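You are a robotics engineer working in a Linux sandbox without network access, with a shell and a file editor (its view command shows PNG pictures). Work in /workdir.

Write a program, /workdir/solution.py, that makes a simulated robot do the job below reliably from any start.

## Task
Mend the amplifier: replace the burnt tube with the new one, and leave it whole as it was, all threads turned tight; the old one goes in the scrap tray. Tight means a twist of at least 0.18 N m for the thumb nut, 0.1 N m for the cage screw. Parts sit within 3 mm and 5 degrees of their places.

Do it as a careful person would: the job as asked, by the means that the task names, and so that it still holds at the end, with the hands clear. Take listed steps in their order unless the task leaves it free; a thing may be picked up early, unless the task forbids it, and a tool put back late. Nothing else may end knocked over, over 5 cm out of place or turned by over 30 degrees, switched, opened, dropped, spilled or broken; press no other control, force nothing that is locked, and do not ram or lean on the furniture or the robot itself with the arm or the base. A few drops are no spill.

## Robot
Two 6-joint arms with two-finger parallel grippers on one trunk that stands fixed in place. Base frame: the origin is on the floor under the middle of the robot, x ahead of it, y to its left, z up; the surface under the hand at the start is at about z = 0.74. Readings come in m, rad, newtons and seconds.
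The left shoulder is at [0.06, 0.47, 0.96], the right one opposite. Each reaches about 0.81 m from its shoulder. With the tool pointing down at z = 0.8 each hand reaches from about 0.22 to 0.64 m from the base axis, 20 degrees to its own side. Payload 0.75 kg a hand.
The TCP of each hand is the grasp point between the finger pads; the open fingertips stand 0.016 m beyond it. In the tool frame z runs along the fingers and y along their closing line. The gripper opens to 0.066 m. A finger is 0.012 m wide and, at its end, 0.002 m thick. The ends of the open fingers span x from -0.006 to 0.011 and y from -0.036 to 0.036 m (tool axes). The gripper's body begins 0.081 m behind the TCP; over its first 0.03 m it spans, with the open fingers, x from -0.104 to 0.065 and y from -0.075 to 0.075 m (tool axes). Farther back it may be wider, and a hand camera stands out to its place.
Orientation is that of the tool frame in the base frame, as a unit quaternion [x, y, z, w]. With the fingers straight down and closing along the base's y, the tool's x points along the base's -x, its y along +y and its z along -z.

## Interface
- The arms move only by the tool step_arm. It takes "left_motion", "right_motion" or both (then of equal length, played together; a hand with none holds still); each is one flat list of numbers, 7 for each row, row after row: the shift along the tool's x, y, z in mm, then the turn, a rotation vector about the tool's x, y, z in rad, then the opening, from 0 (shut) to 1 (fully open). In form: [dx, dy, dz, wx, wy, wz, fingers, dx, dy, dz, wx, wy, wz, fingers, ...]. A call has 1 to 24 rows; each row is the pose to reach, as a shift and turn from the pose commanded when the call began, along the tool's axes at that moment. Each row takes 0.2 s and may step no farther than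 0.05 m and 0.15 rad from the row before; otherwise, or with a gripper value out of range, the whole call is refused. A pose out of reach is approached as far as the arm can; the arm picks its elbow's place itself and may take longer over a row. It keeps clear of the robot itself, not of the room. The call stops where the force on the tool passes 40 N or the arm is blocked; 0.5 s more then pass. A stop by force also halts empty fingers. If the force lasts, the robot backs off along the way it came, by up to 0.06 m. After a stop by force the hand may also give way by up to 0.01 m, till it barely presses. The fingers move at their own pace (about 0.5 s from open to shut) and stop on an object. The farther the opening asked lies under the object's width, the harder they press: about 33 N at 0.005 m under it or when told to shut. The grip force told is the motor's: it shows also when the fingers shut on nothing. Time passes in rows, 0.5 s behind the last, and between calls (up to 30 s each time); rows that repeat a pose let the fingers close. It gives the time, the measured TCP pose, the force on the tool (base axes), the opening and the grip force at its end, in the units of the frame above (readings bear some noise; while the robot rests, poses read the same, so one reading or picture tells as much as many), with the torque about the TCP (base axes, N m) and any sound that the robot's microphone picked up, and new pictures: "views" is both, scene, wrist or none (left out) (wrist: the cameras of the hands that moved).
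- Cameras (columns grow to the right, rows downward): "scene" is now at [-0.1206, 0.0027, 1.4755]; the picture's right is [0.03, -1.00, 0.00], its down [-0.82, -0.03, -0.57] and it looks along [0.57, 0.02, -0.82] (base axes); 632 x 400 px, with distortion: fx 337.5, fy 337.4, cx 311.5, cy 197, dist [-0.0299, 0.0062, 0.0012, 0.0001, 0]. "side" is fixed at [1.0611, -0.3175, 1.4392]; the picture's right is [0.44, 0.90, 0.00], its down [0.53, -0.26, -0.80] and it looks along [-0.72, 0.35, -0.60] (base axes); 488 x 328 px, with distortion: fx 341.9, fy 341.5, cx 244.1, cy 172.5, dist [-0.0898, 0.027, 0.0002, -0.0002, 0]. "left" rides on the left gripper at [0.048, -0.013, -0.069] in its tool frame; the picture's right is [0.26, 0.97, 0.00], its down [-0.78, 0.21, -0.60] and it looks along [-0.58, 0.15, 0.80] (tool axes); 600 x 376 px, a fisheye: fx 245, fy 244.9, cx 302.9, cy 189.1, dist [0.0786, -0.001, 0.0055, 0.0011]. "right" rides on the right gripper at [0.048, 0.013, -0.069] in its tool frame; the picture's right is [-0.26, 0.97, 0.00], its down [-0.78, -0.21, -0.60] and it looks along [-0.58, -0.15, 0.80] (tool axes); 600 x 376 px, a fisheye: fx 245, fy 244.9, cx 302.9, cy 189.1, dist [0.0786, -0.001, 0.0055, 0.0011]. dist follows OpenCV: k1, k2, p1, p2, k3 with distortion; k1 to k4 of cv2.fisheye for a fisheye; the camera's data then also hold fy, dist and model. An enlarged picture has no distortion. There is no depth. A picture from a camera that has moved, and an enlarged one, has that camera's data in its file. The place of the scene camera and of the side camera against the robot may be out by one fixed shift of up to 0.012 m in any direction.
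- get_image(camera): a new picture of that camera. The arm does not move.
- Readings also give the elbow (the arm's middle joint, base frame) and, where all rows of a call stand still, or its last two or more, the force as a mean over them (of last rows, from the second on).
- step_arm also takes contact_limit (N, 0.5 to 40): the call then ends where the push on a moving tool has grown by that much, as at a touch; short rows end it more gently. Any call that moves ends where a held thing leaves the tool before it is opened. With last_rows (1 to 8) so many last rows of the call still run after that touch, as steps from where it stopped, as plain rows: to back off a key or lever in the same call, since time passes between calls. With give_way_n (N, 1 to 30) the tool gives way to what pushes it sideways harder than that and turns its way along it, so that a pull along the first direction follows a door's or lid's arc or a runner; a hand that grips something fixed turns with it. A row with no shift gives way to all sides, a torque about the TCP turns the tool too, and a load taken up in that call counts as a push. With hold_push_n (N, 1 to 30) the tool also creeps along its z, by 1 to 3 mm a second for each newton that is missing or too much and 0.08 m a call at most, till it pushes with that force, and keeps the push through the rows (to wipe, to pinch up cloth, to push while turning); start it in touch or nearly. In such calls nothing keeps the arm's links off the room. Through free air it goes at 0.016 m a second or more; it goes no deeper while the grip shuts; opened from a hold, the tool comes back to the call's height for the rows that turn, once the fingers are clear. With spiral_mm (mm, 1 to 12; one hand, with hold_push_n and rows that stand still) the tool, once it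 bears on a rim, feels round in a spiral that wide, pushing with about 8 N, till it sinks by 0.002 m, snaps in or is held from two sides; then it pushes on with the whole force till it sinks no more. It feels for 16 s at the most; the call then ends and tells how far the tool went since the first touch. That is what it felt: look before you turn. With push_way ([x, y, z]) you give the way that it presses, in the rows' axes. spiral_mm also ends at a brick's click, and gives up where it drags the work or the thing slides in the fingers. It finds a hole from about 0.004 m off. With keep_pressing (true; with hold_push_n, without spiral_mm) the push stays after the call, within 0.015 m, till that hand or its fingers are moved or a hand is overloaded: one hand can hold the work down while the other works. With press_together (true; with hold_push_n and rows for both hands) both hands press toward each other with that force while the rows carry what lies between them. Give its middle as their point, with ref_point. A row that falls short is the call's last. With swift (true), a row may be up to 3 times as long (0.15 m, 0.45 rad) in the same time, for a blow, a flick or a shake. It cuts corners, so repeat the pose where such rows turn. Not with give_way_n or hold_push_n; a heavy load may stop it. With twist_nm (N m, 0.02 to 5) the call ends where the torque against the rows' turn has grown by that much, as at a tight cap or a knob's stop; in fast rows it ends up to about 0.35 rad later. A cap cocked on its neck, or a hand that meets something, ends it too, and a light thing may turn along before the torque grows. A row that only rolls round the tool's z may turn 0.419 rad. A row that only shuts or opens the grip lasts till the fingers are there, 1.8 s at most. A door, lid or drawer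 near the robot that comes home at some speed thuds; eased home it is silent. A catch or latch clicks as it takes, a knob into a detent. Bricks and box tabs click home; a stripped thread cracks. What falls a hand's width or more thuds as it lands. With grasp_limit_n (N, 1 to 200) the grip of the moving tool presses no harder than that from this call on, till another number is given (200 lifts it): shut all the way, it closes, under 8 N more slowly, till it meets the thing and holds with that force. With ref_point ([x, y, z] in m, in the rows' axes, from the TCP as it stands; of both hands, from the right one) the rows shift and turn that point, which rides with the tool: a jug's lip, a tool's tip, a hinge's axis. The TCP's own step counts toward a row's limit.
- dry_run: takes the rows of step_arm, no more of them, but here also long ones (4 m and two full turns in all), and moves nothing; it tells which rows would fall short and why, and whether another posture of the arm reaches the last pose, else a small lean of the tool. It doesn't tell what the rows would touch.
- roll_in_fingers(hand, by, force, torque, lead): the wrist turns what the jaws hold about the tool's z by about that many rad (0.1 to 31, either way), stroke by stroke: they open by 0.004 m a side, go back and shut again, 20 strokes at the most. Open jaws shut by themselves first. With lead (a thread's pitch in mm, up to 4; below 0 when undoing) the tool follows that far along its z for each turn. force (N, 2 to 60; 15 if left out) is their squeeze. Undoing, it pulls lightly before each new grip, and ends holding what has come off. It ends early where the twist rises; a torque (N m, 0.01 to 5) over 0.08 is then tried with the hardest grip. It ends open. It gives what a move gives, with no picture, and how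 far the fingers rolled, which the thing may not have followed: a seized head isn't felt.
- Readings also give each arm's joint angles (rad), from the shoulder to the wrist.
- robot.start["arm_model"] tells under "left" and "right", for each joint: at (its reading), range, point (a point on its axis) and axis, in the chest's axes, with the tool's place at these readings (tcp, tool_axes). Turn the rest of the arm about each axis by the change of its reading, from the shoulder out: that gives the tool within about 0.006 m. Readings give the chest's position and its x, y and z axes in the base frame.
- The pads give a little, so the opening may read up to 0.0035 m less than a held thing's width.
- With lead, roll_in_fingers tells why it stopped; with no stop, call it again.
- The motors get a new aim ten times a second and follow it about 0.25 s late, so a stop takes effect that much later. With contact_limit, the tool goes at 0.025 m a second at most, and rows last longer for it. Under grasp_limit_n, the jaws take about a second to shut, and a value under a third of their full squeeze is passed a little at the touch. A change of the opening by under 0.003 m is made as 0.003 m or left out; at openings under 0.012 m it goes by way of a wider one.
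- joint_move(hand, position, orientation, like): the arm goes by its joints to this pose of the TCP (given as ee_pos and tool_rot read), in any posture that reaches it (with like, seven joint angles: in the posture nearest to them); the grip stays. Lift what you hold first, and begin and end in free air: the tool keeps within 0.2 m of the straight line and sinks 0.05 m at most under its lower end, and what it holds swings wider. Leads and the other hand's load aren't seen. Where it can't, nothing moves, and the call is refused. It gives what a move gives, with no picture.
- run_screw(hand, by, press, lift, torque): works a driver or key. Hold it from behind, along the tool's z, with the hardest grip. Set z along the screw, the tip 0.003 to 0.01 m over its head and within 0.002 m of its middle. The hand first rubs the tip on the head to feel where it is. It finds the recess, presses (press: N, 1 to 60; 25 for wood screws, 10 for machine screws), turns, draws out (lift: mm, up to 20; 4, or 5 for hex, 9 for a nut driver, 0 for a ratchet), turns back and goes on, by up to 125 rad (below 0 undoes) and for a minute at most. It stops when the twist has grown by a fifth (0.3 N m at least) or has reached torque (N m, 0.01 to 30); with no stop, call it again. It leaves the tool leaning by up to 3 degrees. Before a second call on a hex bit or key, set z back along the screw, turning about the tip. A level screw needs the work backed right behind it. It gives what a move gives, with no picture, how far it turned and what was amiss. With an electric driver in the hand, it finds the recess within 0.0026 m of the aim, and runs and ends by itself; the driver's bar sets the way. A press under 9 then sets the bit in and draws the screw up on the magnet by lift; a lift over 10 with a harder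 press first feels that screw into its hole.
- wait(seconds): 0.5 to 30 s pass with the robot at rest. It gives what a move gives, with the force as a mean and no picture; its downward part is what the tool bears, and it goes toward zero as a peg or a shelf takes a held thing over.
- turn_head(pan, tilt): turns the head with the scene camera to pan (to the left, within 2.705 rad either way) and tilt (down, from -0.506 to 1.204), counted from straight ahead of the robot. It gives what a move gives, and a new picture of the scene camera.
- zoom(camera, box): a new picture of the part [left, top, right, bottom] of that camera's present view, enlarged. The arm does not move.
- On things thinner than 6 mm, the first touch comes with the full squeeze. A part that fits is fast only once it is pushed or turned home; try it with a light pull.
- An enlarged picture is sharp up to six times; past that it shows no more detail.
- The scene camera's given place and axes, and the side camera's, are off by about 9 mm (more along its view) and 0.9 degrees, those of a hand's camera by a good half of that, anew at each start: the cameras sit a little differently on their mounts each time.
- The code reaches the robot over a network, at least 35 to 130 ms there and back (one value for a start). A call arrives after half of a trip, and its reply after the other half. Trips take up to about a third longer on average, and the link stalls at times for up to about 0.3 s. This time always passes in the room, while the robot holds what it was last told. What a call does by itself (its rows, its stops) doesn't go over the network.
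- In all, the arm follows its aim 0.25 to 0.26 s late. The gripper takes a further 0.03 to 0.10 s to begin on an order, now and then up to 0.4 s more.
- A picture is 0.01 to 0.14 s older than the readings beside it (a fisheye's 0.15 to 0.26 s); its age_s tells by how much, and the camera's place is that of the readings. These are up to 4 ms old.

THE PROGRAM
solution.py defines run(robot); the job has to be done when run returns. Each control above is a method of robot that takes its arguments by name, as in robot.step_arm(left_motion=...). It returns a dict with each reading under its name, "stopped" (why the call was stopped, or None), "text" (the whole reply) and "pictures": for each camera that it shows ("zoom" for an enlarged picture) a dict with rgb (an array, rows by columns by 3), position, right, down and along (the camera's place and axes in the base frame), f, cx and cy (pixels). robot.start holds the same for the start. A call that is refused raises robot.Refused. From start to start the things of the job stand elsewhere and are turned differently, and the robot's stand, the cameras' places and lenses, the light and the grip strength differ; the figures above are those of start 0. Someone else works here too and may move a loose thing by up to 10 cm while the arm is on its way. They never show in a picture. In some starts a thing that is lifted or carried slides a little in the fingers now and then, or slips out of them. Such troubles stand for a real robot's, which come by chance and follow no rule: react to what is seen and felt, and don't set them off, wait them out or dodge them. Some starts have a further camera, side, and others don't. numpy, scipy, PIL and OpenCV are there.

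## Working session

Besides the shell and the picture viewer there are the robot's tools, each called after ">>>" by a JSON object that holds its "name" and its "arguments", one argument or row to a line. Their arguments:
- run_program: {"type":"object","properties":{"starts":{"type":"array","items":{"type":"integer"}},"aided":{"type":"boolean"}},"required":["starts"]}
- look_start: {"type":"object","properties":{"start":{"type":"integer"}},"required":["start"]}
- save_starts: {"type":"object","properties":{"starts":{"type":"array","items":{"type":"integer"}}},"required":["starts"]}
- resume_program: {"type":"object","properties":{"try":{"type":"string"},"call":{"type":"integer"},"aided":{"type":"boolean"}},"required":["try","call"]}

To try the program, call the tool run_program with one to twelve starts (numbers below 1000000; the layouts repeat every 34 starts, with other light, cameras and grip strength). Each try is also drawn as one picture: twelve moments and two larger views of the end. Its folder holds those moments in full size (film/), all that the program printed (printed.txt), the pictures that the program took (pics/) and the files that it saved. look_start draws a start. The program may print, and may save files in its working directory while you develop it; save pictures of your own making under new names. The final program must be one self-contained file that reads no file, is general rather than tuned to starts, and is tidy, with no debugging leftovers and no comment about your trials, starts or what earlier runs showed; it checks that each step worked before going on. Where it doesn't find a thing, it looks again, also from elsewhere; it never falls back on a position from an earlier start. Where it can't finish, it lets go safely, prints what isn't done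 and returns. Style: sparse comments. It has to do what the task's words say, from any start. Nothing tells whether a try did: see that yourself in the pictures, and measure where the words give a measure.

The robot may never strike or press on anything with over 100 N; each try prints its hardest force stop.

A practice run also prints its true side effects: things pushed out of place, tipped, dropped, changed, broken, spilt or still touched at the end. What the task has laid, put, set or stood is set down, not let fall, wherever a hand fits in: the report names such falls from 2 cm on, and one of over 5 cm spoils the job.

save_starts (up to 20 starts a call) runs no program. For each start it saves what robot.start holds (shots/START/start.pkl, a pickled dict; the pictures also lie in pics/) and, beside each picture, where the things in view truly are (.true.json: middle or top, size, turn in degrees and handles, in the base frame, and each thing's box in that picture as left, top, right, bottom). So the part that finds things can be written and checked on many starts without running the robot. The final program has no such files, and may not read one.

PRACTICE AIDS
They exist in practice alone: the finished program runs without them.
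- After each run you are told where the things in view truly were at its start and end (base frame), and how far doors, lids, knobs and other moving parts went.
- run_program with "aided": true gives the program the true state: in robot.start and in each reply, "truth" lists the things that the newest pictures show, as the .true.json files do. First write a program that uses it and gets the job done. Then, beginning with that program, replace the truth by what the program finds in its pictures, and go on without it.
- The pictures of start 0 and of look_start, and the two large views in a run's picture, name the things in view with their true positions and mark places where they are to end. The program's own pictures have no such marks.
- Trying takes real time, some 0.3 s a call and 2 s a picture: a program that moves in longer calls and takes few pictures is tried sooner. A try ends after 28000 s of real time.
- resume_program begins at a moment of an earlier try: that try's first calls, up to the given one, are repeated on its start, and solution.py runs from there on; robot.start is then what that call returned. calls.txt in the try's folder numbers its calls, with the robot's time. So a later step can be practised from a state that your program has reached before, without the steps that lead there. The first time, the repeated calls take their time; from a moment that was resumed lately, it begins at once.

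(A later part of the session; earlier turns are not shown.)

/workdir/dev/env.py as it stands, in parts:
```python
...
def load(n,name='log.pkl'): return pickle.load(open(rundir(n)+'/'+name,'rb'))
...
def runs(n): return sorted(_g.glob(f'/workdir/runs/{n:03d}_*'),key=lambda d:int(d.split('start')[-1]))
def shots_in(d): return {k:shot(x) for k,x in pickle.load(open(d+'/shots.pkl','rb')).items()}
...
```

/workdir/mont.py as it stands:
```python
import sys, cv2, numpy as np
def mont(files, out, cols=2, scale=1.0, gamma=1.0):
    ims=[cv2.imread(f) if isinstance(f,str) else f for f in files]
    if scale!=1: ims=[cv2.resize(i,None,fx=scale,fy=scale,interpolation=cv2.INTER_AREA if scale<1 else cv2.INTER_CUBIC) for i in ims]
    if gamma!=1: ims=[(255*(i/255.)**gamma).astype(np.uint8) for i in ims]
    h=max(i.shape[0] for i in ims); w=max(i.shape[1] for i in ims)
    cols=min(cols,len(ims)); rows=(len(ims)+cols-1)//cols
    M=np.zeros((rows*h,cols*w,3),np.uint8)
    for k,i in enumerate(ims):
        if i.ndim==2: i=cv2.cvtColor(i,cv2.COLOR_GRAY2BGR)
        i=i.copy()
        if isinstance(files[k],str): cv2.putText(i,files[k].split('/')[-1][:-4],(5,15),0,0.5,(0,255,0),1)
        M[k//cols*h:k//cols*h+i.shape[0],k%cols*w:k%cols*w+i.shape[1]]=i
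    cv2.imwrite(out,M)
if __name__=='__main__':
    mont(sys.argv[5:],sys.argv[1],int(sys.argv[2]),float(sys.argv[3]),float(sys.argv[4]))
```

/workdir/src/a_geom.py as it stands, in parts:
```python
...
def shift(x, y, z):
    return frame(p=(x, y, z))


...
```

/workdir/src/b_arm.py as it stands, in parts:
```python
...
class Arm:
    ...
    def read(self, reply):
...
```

```bash
cd /workdir; cat dev/drv.py dev/env.py dev/lg.sh; cat dev/ft.py; ls runs | tail -8; df -h /workdir | tail -1
```

```text
# development driver: logs, overlays, checkpoints
exec(open('/workdir/dev/env.py').read())
import traceback, inspect, io
class Bot:
    def __init__(s,robot): s.robot=robot; s.start=robot.start; s.Refused=robot.Refused; s.n=0; s.clock=robot.start['clock']; s.last=robot.start; s.job=None; s.truth={}
    def __getattr__(s,name):
        def f(**kw):
            r=getattr(s.robot,name)(**kw); s.n+=1; s.clock=r.get('clock',s.clock); s.last=r
            for t in r.get('truth') or []: s.truth.setdefault(t['name'],[]); s.truth[t['name']]=[x for x in s.truth[t['name']] if x[0]==s.n]+[(s.n,t)]
            who=[f.function for f in inspect.stack(0)[2:8] if '/src/' in f.filename and f.function not in ('play','drive','call')][:3]
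            if name=='step_arm':
                for a in s.job.cell.arms:
                    if a.side+'_motion' in kw:
                        a.read(r); LOG.write(f"{s.n} {s.clock:.1f} {a.side[0]} {'<'.join(who)} n={len(kw[a.side+'_motion'])//7} tip={(apply(a.pose,TIPS)*1000).round(1)} tilt={np.degrees(a.pose[:2,2]).round(1)} q6={a.q[5]:.3f} bend={a.q[2]-a.chain.straight:.2f} w={a.width*1000:.1f} sq={a.squeeze:.0f} F={a.force} {extra(r)}\n")
            else: LOG.write(f"{s.n} {s.clock:.1f} {name} {'<'.join(who)} {extra(r)[:200] if name not in ('zoom','get_image') else ''}\n")
            LOG.flush()
            return r
        return f
def note(*a):
    LOG.write('# '+' '.join(str(x) for x in a)+'\n')
_fit=sol.fit; FITS=[]
def fit_logged(shape,pose,views,shifts,turns=(0,0,0),grain=0.2,**k):
    M,q=_fit(shape,pose,views,shifts,turns,grain,**k); g=gap(pose,M); name=getattr(shape,'__name__','shape'); i=len(FITS)
    if name=='<lambda>': return M,q
    note(f'fit{i} {name} v={len(views)} at {(M[:3,3]*1000).round(1)} moved {(g[:3]*1000).round(1)} {np.degrees(g[3:]).round(1)} merit {q:.2f}')
    for j,v in enumerate(views[:3]):
        try: cv2.imwrite(f'f/{i:03d}_{j}.jpg',draw(v,shape,M,300,label=f'{i} {name[:-6]} {q:.2f}'))
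        except Exception as e: note('draw',e)
    for v in views:
        if not hasattr(v,'vid'): v.vid=len(SHOTS); keep(v.vid,v)
    FITS.append(dict(name=name,guess=pose,pose=M,merit=q,views=[v.vid for v in views],shifts=shifts,turns=turns,grain=grain))
    return M,q
_place=sol.Arm.place
def place_logged(self,*a,**k):
    m=_place(self,*a,**k); LOG.write(f'#   miss {(m*1000).round(1)} bias {(self.bias*1000).round(1)}\n'); return m
sol.Arm.place=place_logged
sol.fit=fit_logged; sol.note=note
def save(job,bot,name):
    class P(pickle.Pickler):
        def persistent_id(s,o): return 'bot' if o is bot else ('part:'+o.name if isinstance(o,sol.Part) else None)
    for vs in job.views.values():
        for v in vs: v.cache={}; v.__dict__.pop('fingers',None)
    with open(f'ck_{bot.clock:.1f}_{name}.pkl','wb') as f: P(f).dump(job)
class OldPart: pass
def restore(bot):
    n=start_no(); fs=[f for f in sorted(_g.glob(f'/workdir/runs/*_start{n}/ck_*.pkl')) if abs(float(os.path.basename(f).split('_')[1])-bot.clock)<1.2]
    class U(pickle.Unpickler):
        def persistent_load(s,i): return bot if i=='bot' else next(p for p in vars(sol).values() if isinstance(p,sol.Part) and p.name==i[5:])
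        def find_class(s,m,n): return OldPart if n=='Part' else super().find_class(m,n)
    job=U(open(fs[-1],'rb')).load(); print('restored',fs[-1])
    for vs in job.views.values():
        for v in vs: v.__dict__.pop('vid',None)
    parts={p.name:p for p in vars(sol).values() if isinstance(p,sol.Part)}
    job.parked={parts[p.name]:M for p,M in job.parked.items()}
    job.grips={parts[p.name]:M for p,M in getattr(job,'grips',{}).items()}
    job.homes={parts[p.name]:M for p,M in getattr(job,'homes',{}).items()}
    if not hasattr(job,'tables'): job.tables={a:sol.Table(job.views[a],job.amp[a]) for a in job.cell.arms}
    if not hasattr(job.cell,'head'): job.cell.head=View(pickle.load(open(f'/workdir/shots/{n}/start.pkl','rb'))['pictures']['scene'])
    job.cell.__dict__.setdefault('snapped',False); job.__dict__.setdefault('tight',{})
    for a in job.cell.arms:
        if not hasattr(a,'held'): a.held=None
        a.__dict__.setdefault('wary',False)
        if not hasattr(a,'bias'): a.bias=np.zeros(3); a.lead=np.zeros(6)
    return job
def stages(robot,names,after=None):
    global LOG,BOT
    LOG=open('log.txt','w'); os.makedirs('f',exist_ok=True); bot=BOT=Bot(robot); t0=time.time()
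    job=bot.job=restore(bot) if bot.clock>0 else sol.Job(bot)
    try:
        for name in names:
            label=name if isinstance(name,str) else name.__name__
            note('=====',label); getattr(job,name)() if isinstance(name,str) else name(job)
            job.cell.call('wait',seconds=0.5); save(job,bot,label); print(f'{label} ok t={bot.clock:.0f} n={bot.n} real={time.time()-t0:.0f}')
    except Exception as e:
        tb=traceback.extract_tb(e.__traceback__); print('FAILED',repr(e),f't={bot.clock:.0f} n={bot.n}',[f'{f.name}:{f.lineno}' for f in tb[1:]])
    finally:
        pickle.dump(SHOTS,open('shots.pkl','wb')); pickle.dump(FITS,open('fits.pkl','wb'))
def snap(job,tag,point=None,radius=0.16,names=()):
    """scene-camera picture (enlarged round a point) and the truth of named things"""
    cell=job.cell; os.makedirs('s',exist_ok=True)
    if not hasattr(job,'scene'): job.scene=View(pickle.load(open(f'/workdir/shots/{start_no()%34}/start.pkl','rb'))['pictures']['scene'])
    lens=job.scene; uv=lens.project(np.array(point)+radius*np.vstack([lens.pose[:3,:2].T*[[1],[0.7]],-lens.pose[:3,:2].T*[[1],[0.7]]]))
    r=cell.call('zoom',camera='scene',box=[int(v) for v in (*uv.min(0).clip(0),*np.minimum(uv.max(0),lens.size))]); cv2.imwrite(f's/{tag}.jpg',(255*(r['pictures']['zoom']['rgb'][...,::-1]/255.)**0.7).astype(np.uint8))
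    note('snap',tag,[(t['name'],t['centre'],t['yaw'],t['tilt']) for t in r.get('truth') or [] if t['name'] in names])
def hand(job,arm,tag,names=()):
    os.makedirs('s',exist_ok=True); r=job.cell.call('get_image',camera=arm.side); v=View(r['pictures'][arm.side],arm); keep(tag,v)
    cv2.imwrite(f's/{tag}.jpg',(255*(v.rgb[...,::-1]/255.)**0.7).astype(np.uint8))
    note('hand',tag,[(t['name'],t['centre'],t['yaw'],t['tilt']) for t in r.get('truth') or [] if t['name'] in names]); return v
NAMES=['cal','amp','u0','u1','cageoff','nutoff','baroff','scrap','new','baron','nuton','nuttight','cageon','d0','d1']
def full(robot,until=None,start=None):
    """the solution's own step loop, with logs and checkpoints"""
    global LOG,BOT
    LOG=open('log.txt','w'); os.makedirs('f',exist_ok=True); bot=BOT=Bot(robot); t0=time.time()
    job=bot.job=restore(bot) if bot.clock>0 else sol.Job(bot); job.__dict__.setdefault('done',0); line=[]
    if start is not None: job.done=NAMES.index(start)
    if bot.clock>0:
        for a in job.cell.arms: a.read(robot.start)
    try:
        for k,(text,step) in enumerate(job.steps()):
            if k<job.done: continue
            note('=====',NAMES[k])
            if not job.attempt(text,step): print('GAVE UP at',NAMES[k]); break
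            job.done=k+1; job.cell.call('wait',seconds=0.5); save(job,bot,NAMES[k]); line.append(f'{NAMES[k]}@{bot.n}')
            if NAMES[k] in SNAPS: snap(job,NAMES[k],job.amp[job.left][:3,3]-Z*0.07,0.17,SNAPS[NAMES[k]])
            if NAMES[k]==until: break
        if until is None: job.leave()
    except Exception as e:
        tb=traceback.extract_tb(e.__traceback__); print('FAILED',repr(e),[f'{f.name}:{f.lineno}' for f in tb[1:]])
        try:
            job.cell.call('wait',seconds=1.0); r=job.cell.call('get_image',camera='scene'); cv2.imwrite('fail.png',r['pictures']['scene']['rgb'][...,::-1])
        except Exception as e: print(e)
    finally:
        print(line[-1:],f't={bot.clock:.0f} n={bot.n} real={time.time()-t0:.0f} cpu={time.process_time():.0f}')
        pickle.dump(SHOTS,open('shots.pkl','wb')); pickle.dump(FITS,open('fits.pkl','wb'))
SNAPS={'new':('tube',),'nuttight':('thumb nut','tube retainer bar','tube'),'cageon':('tube cage','cage screw'),'d1':('tube cage','cage screw')}
import glob as _g, pickle, sys, time, os
import types
sol=types.ModuleType('sol'); sys.modules['sol']=sol
for _f in sorted(_g.glob('/workdir/src/[a-y]_*.py')): exec(compile(open(_f).read(),_f,'exec'),sol.__dict__)
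globals().update({k:v for k,v in sol.__dict__.items() if not k.startswith('__')})
np.set_printoptions(precision=4,suppress=True,linewidth=170)
class Rec:
    def __init__(s,robot):
        s.robot=robot; s.log=[('start',{},robot.start)]; s.Refused=robot.Refused; s.start=robot.start
    def __getattr__(s,name):
        def f(**kw):
            r=getattr(s.robot,name)(**kw); s.log.append((name,kw,r)); return r
        return f
    def save(s,fn='log.pkl'): pickle.dump(s.log,open(fn,'wb'))
def rundir(n): return _g.glob(f'/workdir/runs/{n:03d}_*')[0]
def load(n,name='log.pkl'): return pickle.load(open(rundir(n)+'/'+name,'rb'))
def truth(start):
    import json; out={}
    for f in _g.glob(f'/workdir/shots/{start%34}/pics/*.true.json'):
        for t in json.load(open(f))['things']:
            n=t['name']
            if n=='tube' and t['tilt']>10: n='new tube'
            out[n]=t
    return out
def start_no(): return int(os.getcwd().split('start')[-1].split('_')[0])
SHOTS={}
def keep(name,v):
    SHOTS[name]=dict(rgb=v.rgb,focal=v.focal,centre=v.centre,model=v.model,dist=v.dist,pose=v.pose.copy(),tool=v.owner.pose if hasattr(v.owner,'pose') else None); 
    os.makedirs('s',exist_ok=True); cv2.imwrite(f's/{name}.png',v.rgb[...,::-1]); return v
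def shot(d):
    p=dict(rgb=d['rgb'],f=d['focal'][0],fy=d['focal'][1],cx=d['centre'][0],cy=d['centre'][1],model=d['model'],dist=d['dist'],right=d['pose'][:3,0],down=d['pose'][:3,1],along=d['pose'][:3,2],position=d['pose'][:3,3])
    v=View(p); v.tool=d['tool']; return v
def shots(n): return {k:shot(d) for k,d in load(n,'shots.pkl').items()}
def quick(robot,n=None,anchor=True):
    n=start_no() if n is None else n
    rb=Rec(robot); now=robot.start; resumed=now['clock']>0
    if resumed: rb.start=pickle.load(open(f'/workdir/shots/{n}/start.pkl','rb'))
    cell=Cell(rb); cell.reply=now
    for a,e in zip(cell.arms,pickle.load(open(f'/workdir/dev/cal/{n}.pkl','rb'))): a.errors=e; a.read(now); a.grip=min(1,a.width/OPEN) if a.squeeze<3 else 0
    for a in cell.arms:
        a.aim=a.q+a.sag(a.q)
        if anchor: cell.anchor(a,a.aim)
    return rb,cell
def roll(arm,q6,step=0.4,**o):
    a=arm.aim.copy(); n=int(np.ceil(abs(q6-a[5])/step)); path=[np.r_[a[:5],t] for t in np.linspace(a[5],q6,max(n,1)+1)[1:]]
    return arm.cell.play({arm:path},**o)
def done(rb): rb.save(); pickle.dump(SHOTS,open('shots.pkl','wb'))
def aim_at(arm,point,eye_dir,dist,roll=0):
    """tool pose with the camera looking at point from direction eye_dir, gripper body as high as possible"""
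    z=-unit(eye_dir); best=None
    for a in np.arange(0,6.28,0.1):
        x=unit(np.cross(z,Z+1e-3*X)); x=rot(z*a)@x; C=frame(np.c_[x,np.cross(z,x),z],np.array(point)-z*dist); M=C@inv(arm.mount); m=arm.chain.margin(arm.joints_for(M))
        if m>0.05 and (best is None or M[2,3]>best[0]): best=(M[2,3],M)
    return best[1]
def ortho(v,M,xr,yr,px=600,grid=None,gamma=0.7,label=''):
    """view on the xy-plane of frame M; ranges in mm; x to the right, y down"""
    s=px/max(xr[1]-xr[0],yr[1]-yr[0]); xs=xr[0]+np.arange(int((xr[1]-xr[0])*s))/s; ys=yr[0]+np.arange(int((yr[1]-yr[0])*s))/s
    P=np.stack([*np.meshgrid(xs,ys),np.zeros((len(ys),len(xs)))],-1)*MM
    uv=v.project(apply(M,P)).astype(np.float32); im=cv2.remap(v.rgb[...,::-1].copy(),uv,None,cv2.INTER_CUBIC); im=(255*(im/255.)**gamma).astype(np.uint8)
    if grid:
        o=im.copy()
        for x in np.arange(np.ceil(xr[0]/grid)*grid,xr[1],grid): i=int(round((x-xr[0])*s)); cv2.line(o,(i,0),(i,9999),(0,255,0),1); cv2.putText(im,f'{x:g}',(i+2,10),0,0.35,(0,255,255),1); cv2.putText(o,f'{x:g}',(i+2,10),0,0.35,(0,255,255),1)
        for y in np.arange(np.ceil(yr[0]/grid)*grid,yr[1],grid): i=int(round((y-yr[0])*s)); cv2.line(o,(0,i),(9999,i),(0,255,0),1); cv2.putText(im,f'{y:g}',(2,i-2),0,0.35,(0,255,255),1); cv2.putText(o,f'{y:g}',(2,i-2),0,0.35,(0,255,255),1)
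        im=cv2.addWeighted(im,0.72,o,0.28,0)
    cv2.putText(im,label,(30,im.shape[0]-8),0,0.5,(255,255,0),1)
    return im
sys.path.insert(0,'/workdir')
from mont import mont
def plane(p,x,y): return frame(np.c_[x,y,np.cross(x,y)],p)
def crop(v,c,r=40,px=480,gamma=0.6):
    im=v.rgb[...,::-1] if hasattr(v,'rgb') else v; s=px/(2*r)
    xs=c[0]-r+np.arange(px)/s; ys=c[1]-r+np.arange(px)/s
    o=cv2.remap(im.copy(),np.stack(np.meshgrid(xs,ys),-1).astype(np.float32),None,cv2.INTER_CUBIC); o=(255*(o/255.)**gamma).astype(np.uint8); g=10 if r<=60 else 50
    for x in np.arange(np.ceil(xs[0]/g)*g,xs[-1],g):
        i=int(round((x-xs[0])*s)); cv2.putText(o,f'{x:g}',(i+1,10),0,0.35,(0,255,255),1)
        for y in np.arange(np.ceil(ys[0]/g)*g,ys[-1],g):
            j=int(round((y-ys[0])*s)); cv2.circle(o,(i,j),1,(0,255,0),-1); cv2.putText(o,f'{y:g}',(0,j-1),0,0.35,(0,255,255),1)
    return o
def scene_zoom(cell,point,radius,name,cam='scene'):
    lens=View(cell.robot.start['pictures'][cam]); uv=lens.project(np.array(point)+radius*np.vstack([lens.pose[:3,:2].T,-lens.pose[:3,:2].T]))
    r=cell.call('zoom',camera=cam,box=[int(v) for v in (*uv.min(0),*uv.max(0))]); return keep(name,View(r['pictures']['zoom']))
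def extra(r):
    return ' | '.join(l for l in r['text'].split('\n') if not l.startswith(('clock','left_','right_','chest','head','left joints','right joints')))
def st(a,tag='',r=None):
    print(f'{tag:10s} t={a.cell.reply["clock"]:.0f} tip',(apply(a.pose,[0,0,0.0162])*1000).round(1),'tilt',np.degrees(a.pose[:2,2]).round(1),f'q6={a.q[5]:.2f} w={a.width*1000:.1f} sq={a.squeeze}',a.force,a.moment,(r['stopped'] or '') if r else '',extra(r) if r else '')
def tr(r,name): return [(t['centre'],t['yaw'],t['tilt']) for t in r.get('truth',[]) if t['name']==name]
def pack(v):
    return dict(rgb=v.rgb,focal=v.focal,centre=v.centre,model=v.model,dist=v.dist,pose=v.pose.copy(),tool=v.tool,opening=getattr(v,'opening',0.066),side=getattr(v.owner,'side',None))
def shot(d):
    p=dict(rgb=d['rgb'],f=d['focal'][0],fy=d['focal'][1],cx=d['centre'][0],cy=d['centre'][1],model=d['model'],dist=d['dist'],right=d['pose'][:3,0],down=d['pose'][:3,1],along=d['pose'][:3,2],position=d['pose'][:3,3])
    v=View(p); v.tool=d['tool']; v.opening=d.get('opening',0.066); v.side=d.get('side'); return v
def keep(name,v):
    SHOTS[name]=pack(v); return v
def runs(n): return sorted(_g.glob(f'/workdir/runs/{n:03d}_*'),key=lambda d:int(d.split('start')[-1]))
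def shots_in(d): return {k:shot(x) for k,x in pickle.load(open(d+'/shots.pkl','rb')).items()}
def draw(v,shape,pose,px=400,margin=1.5,gamma=0.7,label='',old=None):
    P=apply(pose,shape(apply(inv(pose),v.eye))[:,:3]); uv=v.project(P); hid=v.hides(P)
    c=(uv.min(0)+uv.max(0))/2; r=max((uv.max(0)-uv.min(0)).max()/2*margin,12); s=px/(2*r)
    xs=c[0]-r+np.arange(px)/s; ys=c[1]-r+np.arange(px)/s
    o=cv2.remap(v.rgb[...,::-1].copy(),np.stack(np.meshgrid(xs,ys),-1).astype(np.float32),None,cv2.INTER_CUBIC); o=(255*(o/255.)**gamma).astype(np.uint8)
    for q,h in zip((uv-c+r)*s,hid): cv2.circle(o,(int(q[0]*16),int(q[1]*16)),18,(255,0,255) if h else (0,255,0),-1,cv2.LINE_AA,4)
    cv2.putText(o,label,(3,13),0,0.45,(0,255,255),1); return o
#!/bin/bash
# lg.sh run from to : compact log
awk -v a=$2 -v b=$3 '/^[0-9]/{n=$1} n>=a && n<=b' runs/$1/log.txt | sed -E 's/ sq=[0-9]+//; s/ +/ /g; s/\[ /[/g; s/ \]/]/g; s/<[a-z_]+<[a-z_]+ / /; s/ bend=[0-9.]+//; s/tip=//; s/tilt=//; s/^([0-9]+) [0-9.]+ /\1 /' | awk '/^# miss/{printf " %s", substr($0,3); next}{printf "\n%s", substr($0,1,170)}'; echo
exec(open('/workdir/dev/env.py').read())
ims=[]; _fit=sol.fit; ALL=[]
def f2(*a,**k):
    r=_fit(*a,**k); ALL.append(round(r[1],2)); return r
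sol.fit=f2
for d in runs(int(sys.argv[1])):
    n=int(d.split('start')[-1]); S=shots_in(d); vs=[v for k,v in S.items() if str(k).startswith('c')]
    amp,_=find_cage(vs,STRAP); rv=[v for v in vs if v.side=='right']; t=truth(n); nt=t.get('new tube',t.get('tube'))
    T0=Table(rv,amp); t0=time.time(); ALL.clear()
    M,q=find_tube(Table(rv,amp,TABLE+0.015,T0.tint),rv,norm(T0.xy-[.06,-.47])<0.68); t1=time.time()-t0; al=list(ALL)[1::2]
    W,w=find_tray(Table(rv,amp,TABLE+0.032,T0.tint),rv)
    if M is None: print(n,'none'); continue
    print(n%34,f'{q:.2f}',((apply(M,Z*0.03)-nt['centre'])*1000).round(1),f'yaw {np.degrees(heading(M[:,2])):.0f} tilt {np.degrees(np.arccos(M[2,2])):.0f}',nt['yaw'],nt['tilt'],f'{t1:.1f}s',al,'| tray',f'{w:.2f}',((W[:2,3]-t['scrap tray']['centre'][:2])*1000).round(1) if 'scrap tray' in t else None,round(np.degrees(heading(W[:,0]))),t.get('scrap tray',{}).get('yaw'))
    ims.append(draw(facing(rv,M[:3,3],1)[0],tube_shape,M,300,2.2,label=f'L{n%34} {q:.2f}')); T=Table(rv,amp,TABLE+0.015,T0.tint); tone = np.where(T.amp | np.isnan(T.red), -1, T.bright + 3 * (T.red + T.yellow)).clip(-1, 0); i,j=((np.array(nt["centre"][:2])-T.origin)/T.pitch).astype(int); ims.append(cv2.resize((255*(1+tone))[i+30:i-30:-1,j+30:j-30:-1].astype(np.uint8),(300,300),interpolation=0))
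mont(ims,'v/a.png',6,0.7)
054_start113
054_start117
054_start123
055_start103
055_start106
056_start103
057_start103
058_start103
/dev/vda        252G  7.8G   74G  10% /
```

```bash
cd /workdir; cat > dev/fa.py <<'E'
exec(open('/workdir/dev/env.py').read())
for d in runs(int(sys.argv[1])):
    F=pickle.load(open(d+'/fits.pkl','rb')); S=None
    for i,f in enumerate(F):
        if f['name']!='tube_foot_shape' and not (f['name']=='tube_shape' and tuple(f['shifts'])==(10,10,10)): continue
        S=S or shots_in(d); vs=[S[k] for k in f['views']]; sh=f['shifts']; t0=time.time()
        fits=[fit(getattr(sol,f['name']),f['guess']@shift(0,0,a*MM),vs,(*sh[:2],3),f['turns'],f['grain']) for a in np.arange(2-sh[2],sh[2],4)]
        M,q=max(fits,key=lambda x:x[1])
        print(d[-3:],i,f['name'][5:9],len(vs),'old',((inv(f['guess'])@f['pose'])[:3,3]*1000).round(1),f"{f['merit']:.2f}",'new',((inv(f['guess'])@M)[:3,3]*1000).round(1),f'{q:.2f}',[round(x[1],2) for x in fits],f'{time.time()-t0:.1f}s')
E
python dev/fa.py 54
```

```text
106 24 foot 1 old [-1.3  0.2  5.4] 0.57 new [-1.2 -0.6  4.7] 0.58 [0.25, 0.18, 0.29, 0.57, 0.58, 0.57, 0.45] 0.2s
106 25 foot 2 old [-0.1 -0.1 -0.4] 0.58 new [-0.1 -0.2 -0.5] 0.58 [0.58, 0.58] 0.1s
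106 85 shap 3 old [-2.  -1.1 -4.5] 0.56 new [-1.4 -1.2 -4.3] 0.56 [0.56, 0.56, 0.55, 0.53, 0.48] 0.3s
106 86 foot 1 old [-0.9 -4.2  1.4] 0.54 new [-0.9 -4.9  0.7] 0.54 [0.21, 0.49, 0.54, 0.54, 0.43, 0.37] 0.2s
106 87 foot 1 old [-2.6 -3.2  1.6] 0.60 new [-2.5 -2.   2.2] 0.59 [0.14, 0.49, 0.59, 0.58, 0.58, 0.36] 0.2s
106 88 foot 1 old [-5.  -2.7  1.2] 0.59 new [-5.  -3.4  0.8] 0.59 [0.17, 0.47, 0.59, 0.58, 0.46, 0.41] 0.2s
106 89 foot 1 old [-4.9  1.3  2.2] 0.54 new [-5.  -1.4  1.1] 0.55 [0.19, 0.47, 0.55, 0.55, 0.45, 0.43] 0.2s
106 90 foot 1 old [-2.5  2.7  2.4] 0.56 new [-2.5  2.4  2.3] 0.55 [0.32, 0.46, 0.55, 0.55, 0.35, 0.48] 0.2s
106 91 foot 1 old [-0.4  0.6  2.4] 0.54 new [-0.5  0.5  2.1] 0.55 [0.3, 0.39, 0.47, 0.55, 0.43, 0.46] 0.2s
106 92 foot 1 old [-2.6 -2.1 -1.2] 0.51 new [-2.6  0.6 -0.1] 0.53 [0.26, 0.51, 0.52, 0.53, 0.35, 0.48, 0.46] 0.2s
106 93 foot 2 old [-0.2  0.   0.3] 0.51 new [-0.2  0.9  0.9] 0.51 [0.49, 0.51] 0.1s
106 94 shap 3 old [-1.4 -3.1 -4.1] 0.59 new [-1.4 -2.9 -2.8] 0.58 [0.56, 0.57, 0.58, 0.55, 0.46] 0.3s
106 95 foot 1 old [-2.7 -2.1  0.1] 0.53 new [-2.8 -2.3 -0.1] 0.56 [0.45, 0.44, 0.56, 0.53, 0.41, 0.24] 0.2s
106 96 foot 1 old [-5.4 -2.6 -0.7] 0.52 new [-5.4 -2.8 -0.8] 0.53 [0.15, 0.44, 0.53, 0.52, 0.38, 0.2] 0.2s
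106 97 foot 1 old [-5.1  1.8 -0.1] 0.57 new [-5.1 -1.4 -2. ] 0.52 [0.45, 0.52, 0.52, 0.34, 0.33, 0.29] 0.2s
106 98 foot 1 old [-2.9 -0.7 -1.9] 0.50 new [-2.9 -1.2 -2.5] 0.50 [0.34, 0.5, 0.49, 0.39, 0.4, 0.31] 0.2s
106 99 foot 1 old [ 0.1  0.6 -0.5] 0.53 new [ 0.   0.4 -0.5] 0.55 [0.44, 0.54, 0.55, 0.53, 0.31, 0.32] 0.2s
106 100 foot 1 old [-0.5 -1.3 -0.3] 0.54 new [-0.6 -1.7 -0.3] 0.55 [0.47, 0.46, 0.55, 0.54, 0.29, 0.28] 0.2s
111 24 foot 1 old [-1.3 -5.3  3.9] 0.58 new [-1.3 -5.7  3.8] 0.60 [0.27, 0.24, 0.51, 0.6, 0.58, 0.6, 0.4] 0.2s
111 25 foot 2 old [ 0.5 -0.1  0.5] 0.57 new [ 0.5 -0.2  0.4] 0.57 [0.57, 0.56] 0.1s
111 63 shap 3 old [ 0.1 -0.  -2.6] 0.61 new [ 0.1 -0.  -2.7] 0.61 [0.53, 0.61, 0.61, 0.57, 0.48] 0.3s
111 64 foot 1 old [ 1.8 -3.6 -3.1] 0.56 new [ 1.8 -3.8 -3.1] 0.57 [0.28, 0.56, 0.57, 0.55, 0.46, 0.29] 0.2s
111 65 foot 1 old [-2.3 -5.6 -2.4] 0.60 new [-2.3 -5.4 -2.3] 0.59 [0.55, 0.57, 0.59, 0.59, 0.44, 0.23] 0.2s
111 66 foot 1 old [-4.9 -3.1 -2.3] 0.62 new [-4.9 -3.4 -2.4] 0.61 [0.31, 0.61, 0.61, 0.61, 0.44, 0.23] 0.2s
111 67 foot 1 old [-4.5 -3.7 -2.4] 0.68 new [-4.5 -3.5 -2.4] 0.68 [0.29, 0.68, 0.67, 0.67, 0.49, 0.18] 0.2s
111 68 foot 1 old [-0.8  1.8 -1.3] 0.61 new [-0.8  1.6 -1.4] 0.63 [0.31, 0.62, 0.63, 0.62, 0.5, 0.27] 0.2s
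111 69 foot 1 old [ 2.3 -2.2 -1.3] 0.59 new [ 2.3 -4.9 -2.1] 0.61 [0.31, 0.61, 0.6, 0.58, 0.48, 0.21] 0.2s
113 24 foot 1 old [ 0.8 -4.  -0. ] 0.58 new [ 0.8 -3.7  0.1] 0.58 [0.25, 0.49, 0.55, 0.58, 0.57, 0.41, 0.33] 0.2s
113 25 foot 2 old [-0.  -0.1  0.6] 0.55 new [-0.1  0.1  0.5] 0.55 [0.54, 0.55] 0.1s
113 71 shap 3 old [1.2 0.2 2.1] 0.50 new [ 1.1 -0.3  0.2] 0.50 [0.46, 0.5, 0.5, 0.5, 0.44] 0.3s
113 72 foot 1 old [ 4.1 -3.8 -4.6] 0.53 new [ 4.1 -3.9 -4.5] 0.54 [0.38, 0.54, 0.41, 0.42, 0.27, 0.23] 0.1s
113 73 foot 1 old [-2.3 -2.7 -5. ] 0.45 new [-1.4 -7.1 -3.3] 0.49 [0.45, 0.45, 0.49, 0.44, 0.24, 0.28] 0.1s
113 74 foot 1 old [-2.3 -3.4 -3.7] 0.57 new [-2.3 -4.  -3.5] 0.57 [0.56, 0.57, 0.57, 0.57, 0.31, 0.31] 0.1s
113 75 foot 1 old [ 0.7 -1.7 -2.6] 0.54 new [ 0.7 -1.3 -2.8] 0.54 [0.54, 0.54, 0.54, 0.54, 0.42, 0.25] 0.1s
113 76 foot 1 old [ 4.3 -1.6 -2.5] 0.63 new [ 4.3 -0.8 -2.9] 0.63 [0.63, 0.62, 0.62, 0.62, 0.32, 0.28] 0.1s
113 77 foot 1 old [ 6.  -3.2 -3.9] 0.57 new [ 6.4 -5.9 -2.7] 0.58 [0.55, 0.56, 0.58, 0.58, 0.26, 0.23] 0.1s
117 24 foot 1 old [-0.2  0.4 -1.5] 0.53 new [-0.3  0.  -1.7] 0.54 [0.45, 0.46, 0.54, 0.53, 0.53, 0.35, 0.33] 0.2s
117 25 foot 2 old [0.4 0.2 0.3] 0.50 new [ 0.4 -0.   0.1] 0.50 [0.5, 0.5] 0.1s
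117 96 shap 3 old [-1.9  0.3  2.9] 0.60 new [-1.9  0.4  3.6] 0.60 [0.49, 0.54, 0.57, 0.6, 0.58] 0.2s
117 97 foot 1 old [1.  1.7 1.2] 0.44 new [ 1.1  2.  -4. ] 0.57 [0.48, 0.57, 0.56, 0.44, 0.43, 0.27] 0.2s
117 98 foot 1 old [-0.5 -2.9 -0.3] 0.43 new [-0.6 -3.8 -6.6] 0.56 [0.47, 0.56, 0.43, 0.41, 0.3, 0.26] 0.2s
117 99 foot 1 old [-3.   2.3  0.8] 0.46 new [-3.   1.3 -4.6] 0.58 [0.5, 0.58, 0.58, 0.46, 0.42, 0.29] 0.1s
117 100 foot 1 old [-3.1  3.8  0.8] 0.46 new [-3.4  4.  -4.5] 0.59 [0.5, 0.58, 0.59, 0.46, 0.3, 0.26] 0.2s
117 101 foot 1 old [-1.   4.6  1.1] 0.45 new [-1.2  4.5 -4.5] 0.56 [0.49, 0.56, 0.45, 0.44, 0.26, 0.23] 0.2s
117 102 foot 1 old [1.  3.3 1.1] 0.46 new [ 1.   3.2 -4.5] 0.61 [0.61, 0.61, 0.61, 0.46, 0.42, 0.28] 0.1s
117 103 foot 1 old [ 0.2  0.7 -4.8] 0.60 new [ 0.3  1.  -4.5] 0.61 [0.48, 0.61, 0.59, 0.45, 0.45, 0.3, 0.26] 0.2s
117 104 foot 2 old [0.2 0.8 0.5] 0.57 new [0.2 0.5 0.1] 0.57 [0.57, 0.57] 0.1s
117 105 shap 3 old [-1.5  0.9  1.9] 0.59 new [-2.1  0.5  2. ] 0.59 [0.47, 0.53, 0.58, 0.59, 0.54] 0.3s
117 106 foot 1 old [1.1 1.7 0.5] 0.44 new [ 0.9  1.5 -5.1] 0.59 [0.58, 0.59, 0.57, 0.44, 0.27, 0.27] 0.2s
117 107 foot 1 old [-0.7 -2.3 -0.8] 0.43 new [-0.8 -2.1 -6.4] 0.56 [0.47, 0.56, 0.43, 0.42, 0.24, 0.24] 0.2s
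117 108 foot 1 old [-3.1  2.4  0.2] 0.45 new [-3.2  1.9 -5.2] 0.57 [0.51, 0.57, 0.45, 0.45, 0.42, 0.27] 0.2s
117 109 foot 1 old [-3.   3.9  0. ] 0.45 new [-3.4  3.2 -5.7] 0.57 [0.57, 0.56, 0.45, 0.44, 0.33, 0.29] 0.2s
117 110 foot 1 old [-0.9  4.6  0.4] 0.42 new [-1.   4.3 -5.3] 0.58 [0.57, 0.58, 0.42, 0.42, 0.25, 0.24] 0.2s
117 111 foot 1 old [1.1 3.2 0.5] 0.47 new [ 1.2  3.3 -5.1] 0.63 [0.63, 0.63, 0.63, 0.46, 0.43, 0.28] 0.2s
117 112 foot 1 old [-0.2  0.2 -4.6] 0.57 new [-0.4 -2.  -5.8] 0.57 [0.46, 0.57, 0.56, 0.44, 0.44, 0.32, 0.26] 0.2s
117 113 foot 2 old [-0.1  0.6 -0.1] 0.58 new [-0.1  0.3 -0.2] 0.58 [0.58, 0.57] 0.1s
117 114 shap 3 old [-2.2  0.9  0.9] 0.58 new [-2.3  0.9  1.4] 0.58 [0.51, 0.54, 0.57, 0.58, 0.54] 0.3s
117 115 foot 1 old [1.5 1.3 0.8] 0.44 new [ 1.3  1.4 -4.5] 0.55 [0.51, 0.55, 0.54, 0.43, 0.42, 0.27] 0.2s
117 116 foot 1 old [-0.5 -1.7  0.1] 0.44 new [-0.7 -3.6 -6.5] 0.57 [0.47, 0.57, 0.44, 0.43, 0.3, 0.25] 0.2s
117 117 foot 1 old [-3.4  2.1  0.6] 0.46 new [-3.6  1.6 -4.8] 0.57 [0.49, 0.57, 0.46, 0.46, 0.43, 0.27] 0.2s
117 118 foot 1 old [-3.2  4.   0.6] 0.45 new [-3.7  3.8 -4.7] 0.55 [0.55, 0.55, 0.44, 0.44, 0.33, 0.27] 0.2s
117 119 foot 1 old [-0.9  5.1  1.4] 0.41 new [-1.   4.7 -4.4] 0.56 [0.49, 0.56, 0.37, 0.41, 0.26, 0.26] 0.2s
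117 120 foot 1 old [1.7 3.2 1. ] 0.46 new [ 1.7  3.7 -4.3] 0.63 [0.51, 0.62, 0.63, 0.46, 0.43, 0.27] 0.2s
117 121 foot 1 old [ 0.3  0.9 -4.5] 0.55 new [ 0.5  0.3 -4.7] 0.55 [0.45, 0.54, 0.55, 0.45, 0.45, 0.22, 0.3] 0.2s
117 122 foot 2 old [ 0.  -0.4 -0.2] 0.55 new [-0.  -0.3 -0.1] 0.55 [0.55, 0.55] 0.1s
117 123 shap 3 old [-1.8  1.3  2.9] 0.57 new [-2.   1.   3.6] 0.58 [0.44, 0.49, 0.57, 0.57, 0.58] 0.3s
117 124 foot 1 old [ 2.1  0.9 -5.4] 0.59 new [ 2.1  1.  -5.3] 0.59 [0.59, 0.59, 0.46, 0.47, 0.37, 0.26] 0.2s
117 125 foot 1 old [-0.6 -0.  -0.7] 0.46 new [-0.7 -2.2 -6.7] 0.57 [0.57, 0.57, 0.45, 0.45, 0.25, 0.23] 0.2s
117 126 foot 1 old [-2.6 -1.4 -1. ] 0.46 new [-3.1 -3.2 -7.9] 0.56 [0.56, 0.56, 0.45, 0.44, 0.34, 0.31] 0.2s
117 127 foot 1 old [-3.3  3.7  0.2] 0.46 new [-3.1  3.8 -5.3] 0.55 [0.54, 0.55, 0.46, 0.46, 0.34, 0.3] 0.2s
117 128 foot 1 old [-1.   3.8 -5.7] 0.60 new [-1.1  4.2 -5.7] 0.61 [0.59, 0.61, 0.41, 0.43, 0.32, 0.24] 0.2s
117 129 foot 1 old [ 1.6  2.9 -5.5] 0.64 new [ 1.7  3.  -5.4] 0.63 [0.63, 0.63, 0.46, 0.46, 0.41, 0.28] 0.2s
117 130 foot 1 old [-0.9 -0.7  2.3] 0.43 new [-0.9 -1.2 -3.9] 0.58 [0.37, 0.58, 0.58, 0.44, 0.43, 0.31, 0.28] 0.2s
117 131 foot 2 old [0.2 0.3 0.1] 0.44 new [0.2 0.2 0.1] 0.44 [0.44, 0.44] 0.1s
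117 132 shap 3 old [ 0.4  0.1 -1.8] 0.63 new [ 0.7  0.  -2.8] 0.63 [0.59, 0.63, 0.61, 0.63, 0.54] 0.3s
117 133 foot 1 old [-1.7  2.  -0.4] 0.45 new [-1.7  2.3 -5. ] 0.56 [0.54, 0.56, 0.45, 0.45, 0.35, 0.32] 0.2s
117 134 foot 1 old [-0.5  2.1  0. ] 0.47 new [-0.3  1.7 -5.4] 0.57 [0.48, 0.57, 0.47, 0.47, 0.34, 0.28] 0.2s
117 135 foot 1 old [0.6 1.6 0.1] 0.45 new [ 0.7  1.4 -5.5] 0.57 [0.56, 0.57, 0.43, 0.43, 0.28, 0.29] 0.2s
117 136 foot 1 old [ 1.1 -0.  -1. ] 0.44 new [ 1.  -3.4 -9.7] 0.56 [0.56, 0.56, 0.44, 0.44, 0.28, 0.28] 0.2s
117 137 foot 1 old [-1.   3.6  0.1] 0.43 new [-1.3  3.4 -5.6] 0.56 [0.54, 0.56, 0.42, 0.42, 0.26, 0.26] 0.2s
117 138 foot 1 old [-1.9  3.3 -5.2] 0.59 new [-1.9  2.8 -5.6] 0.59 [0.57, 0.59, 0.48, 0.48, 0.32, 0.29] 0.2s
123 24 foot 1 old [ 0.8 -3.2  2.4] 0.50 new [-2.1 14.6  8.1] 0.52 [0.31, 0.32, 0.45, 0.5, 0.49, 0.52, 0.33] 0.2s
123 25 foot 2 old [-0.5  0.   0. ] 0.48 new [-0.6  0.   0. ] 0.48 [0.48, 0.47] 0.1s
123 69 shap 3 old [-0.9 -1.1 -0.3] 0.52 new [-1.1 -1.1  1.8] 0.51 [0.5, 0.48, 0.51, 0.5, 0.4] 0.2s
123 70 foot 1 old [-1.9  3.1  0.2] 0.50 new [-1.9  3.   0. ] 0.51 [0.34, 0.45, 0.51, 0.51, 0.41, 0.33] 0.1s
123 71 foot 1 old [-6.2 -2.2 -1.9] 0.46 new [-6.2 -2.3 -1.9] 0.45 [0.32, 0.43, 0.45, 0.45, 0.33, 0.33] 0.1s
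123 72 foot 1 old [-3.4 -1.1 -2.6] 0.57 new [-3.4 -0.8 -2.6] 0.57 [0.5, 0.57, 0.57, 0.54, 0.3, 0.28] 0.2s
123 73 foot 1 old [-1.7  0.7 -2.7] 0.57 new [-1.7  0.5 -2.8] 0.57 [0.31, 0.57, 0.57, 0.39, 0.3, 0.28] 0.1s
123 74 foot 1 old [ 1.2  0.9 -2.3] 0.52 new [-0.3  6.6 -0.3] 0.54 [0.34, 0.48, 0.54, 0.54, 0.32, 0.29] 0.2s
123 75 foot 1 old [ 0.6  4.1 -0.1] 0.54 new [0.5 4.4 0.1] 0.54 [0.37, 0.48, 0.54, 0.54, 0.4, 0.33] 0.2s
```

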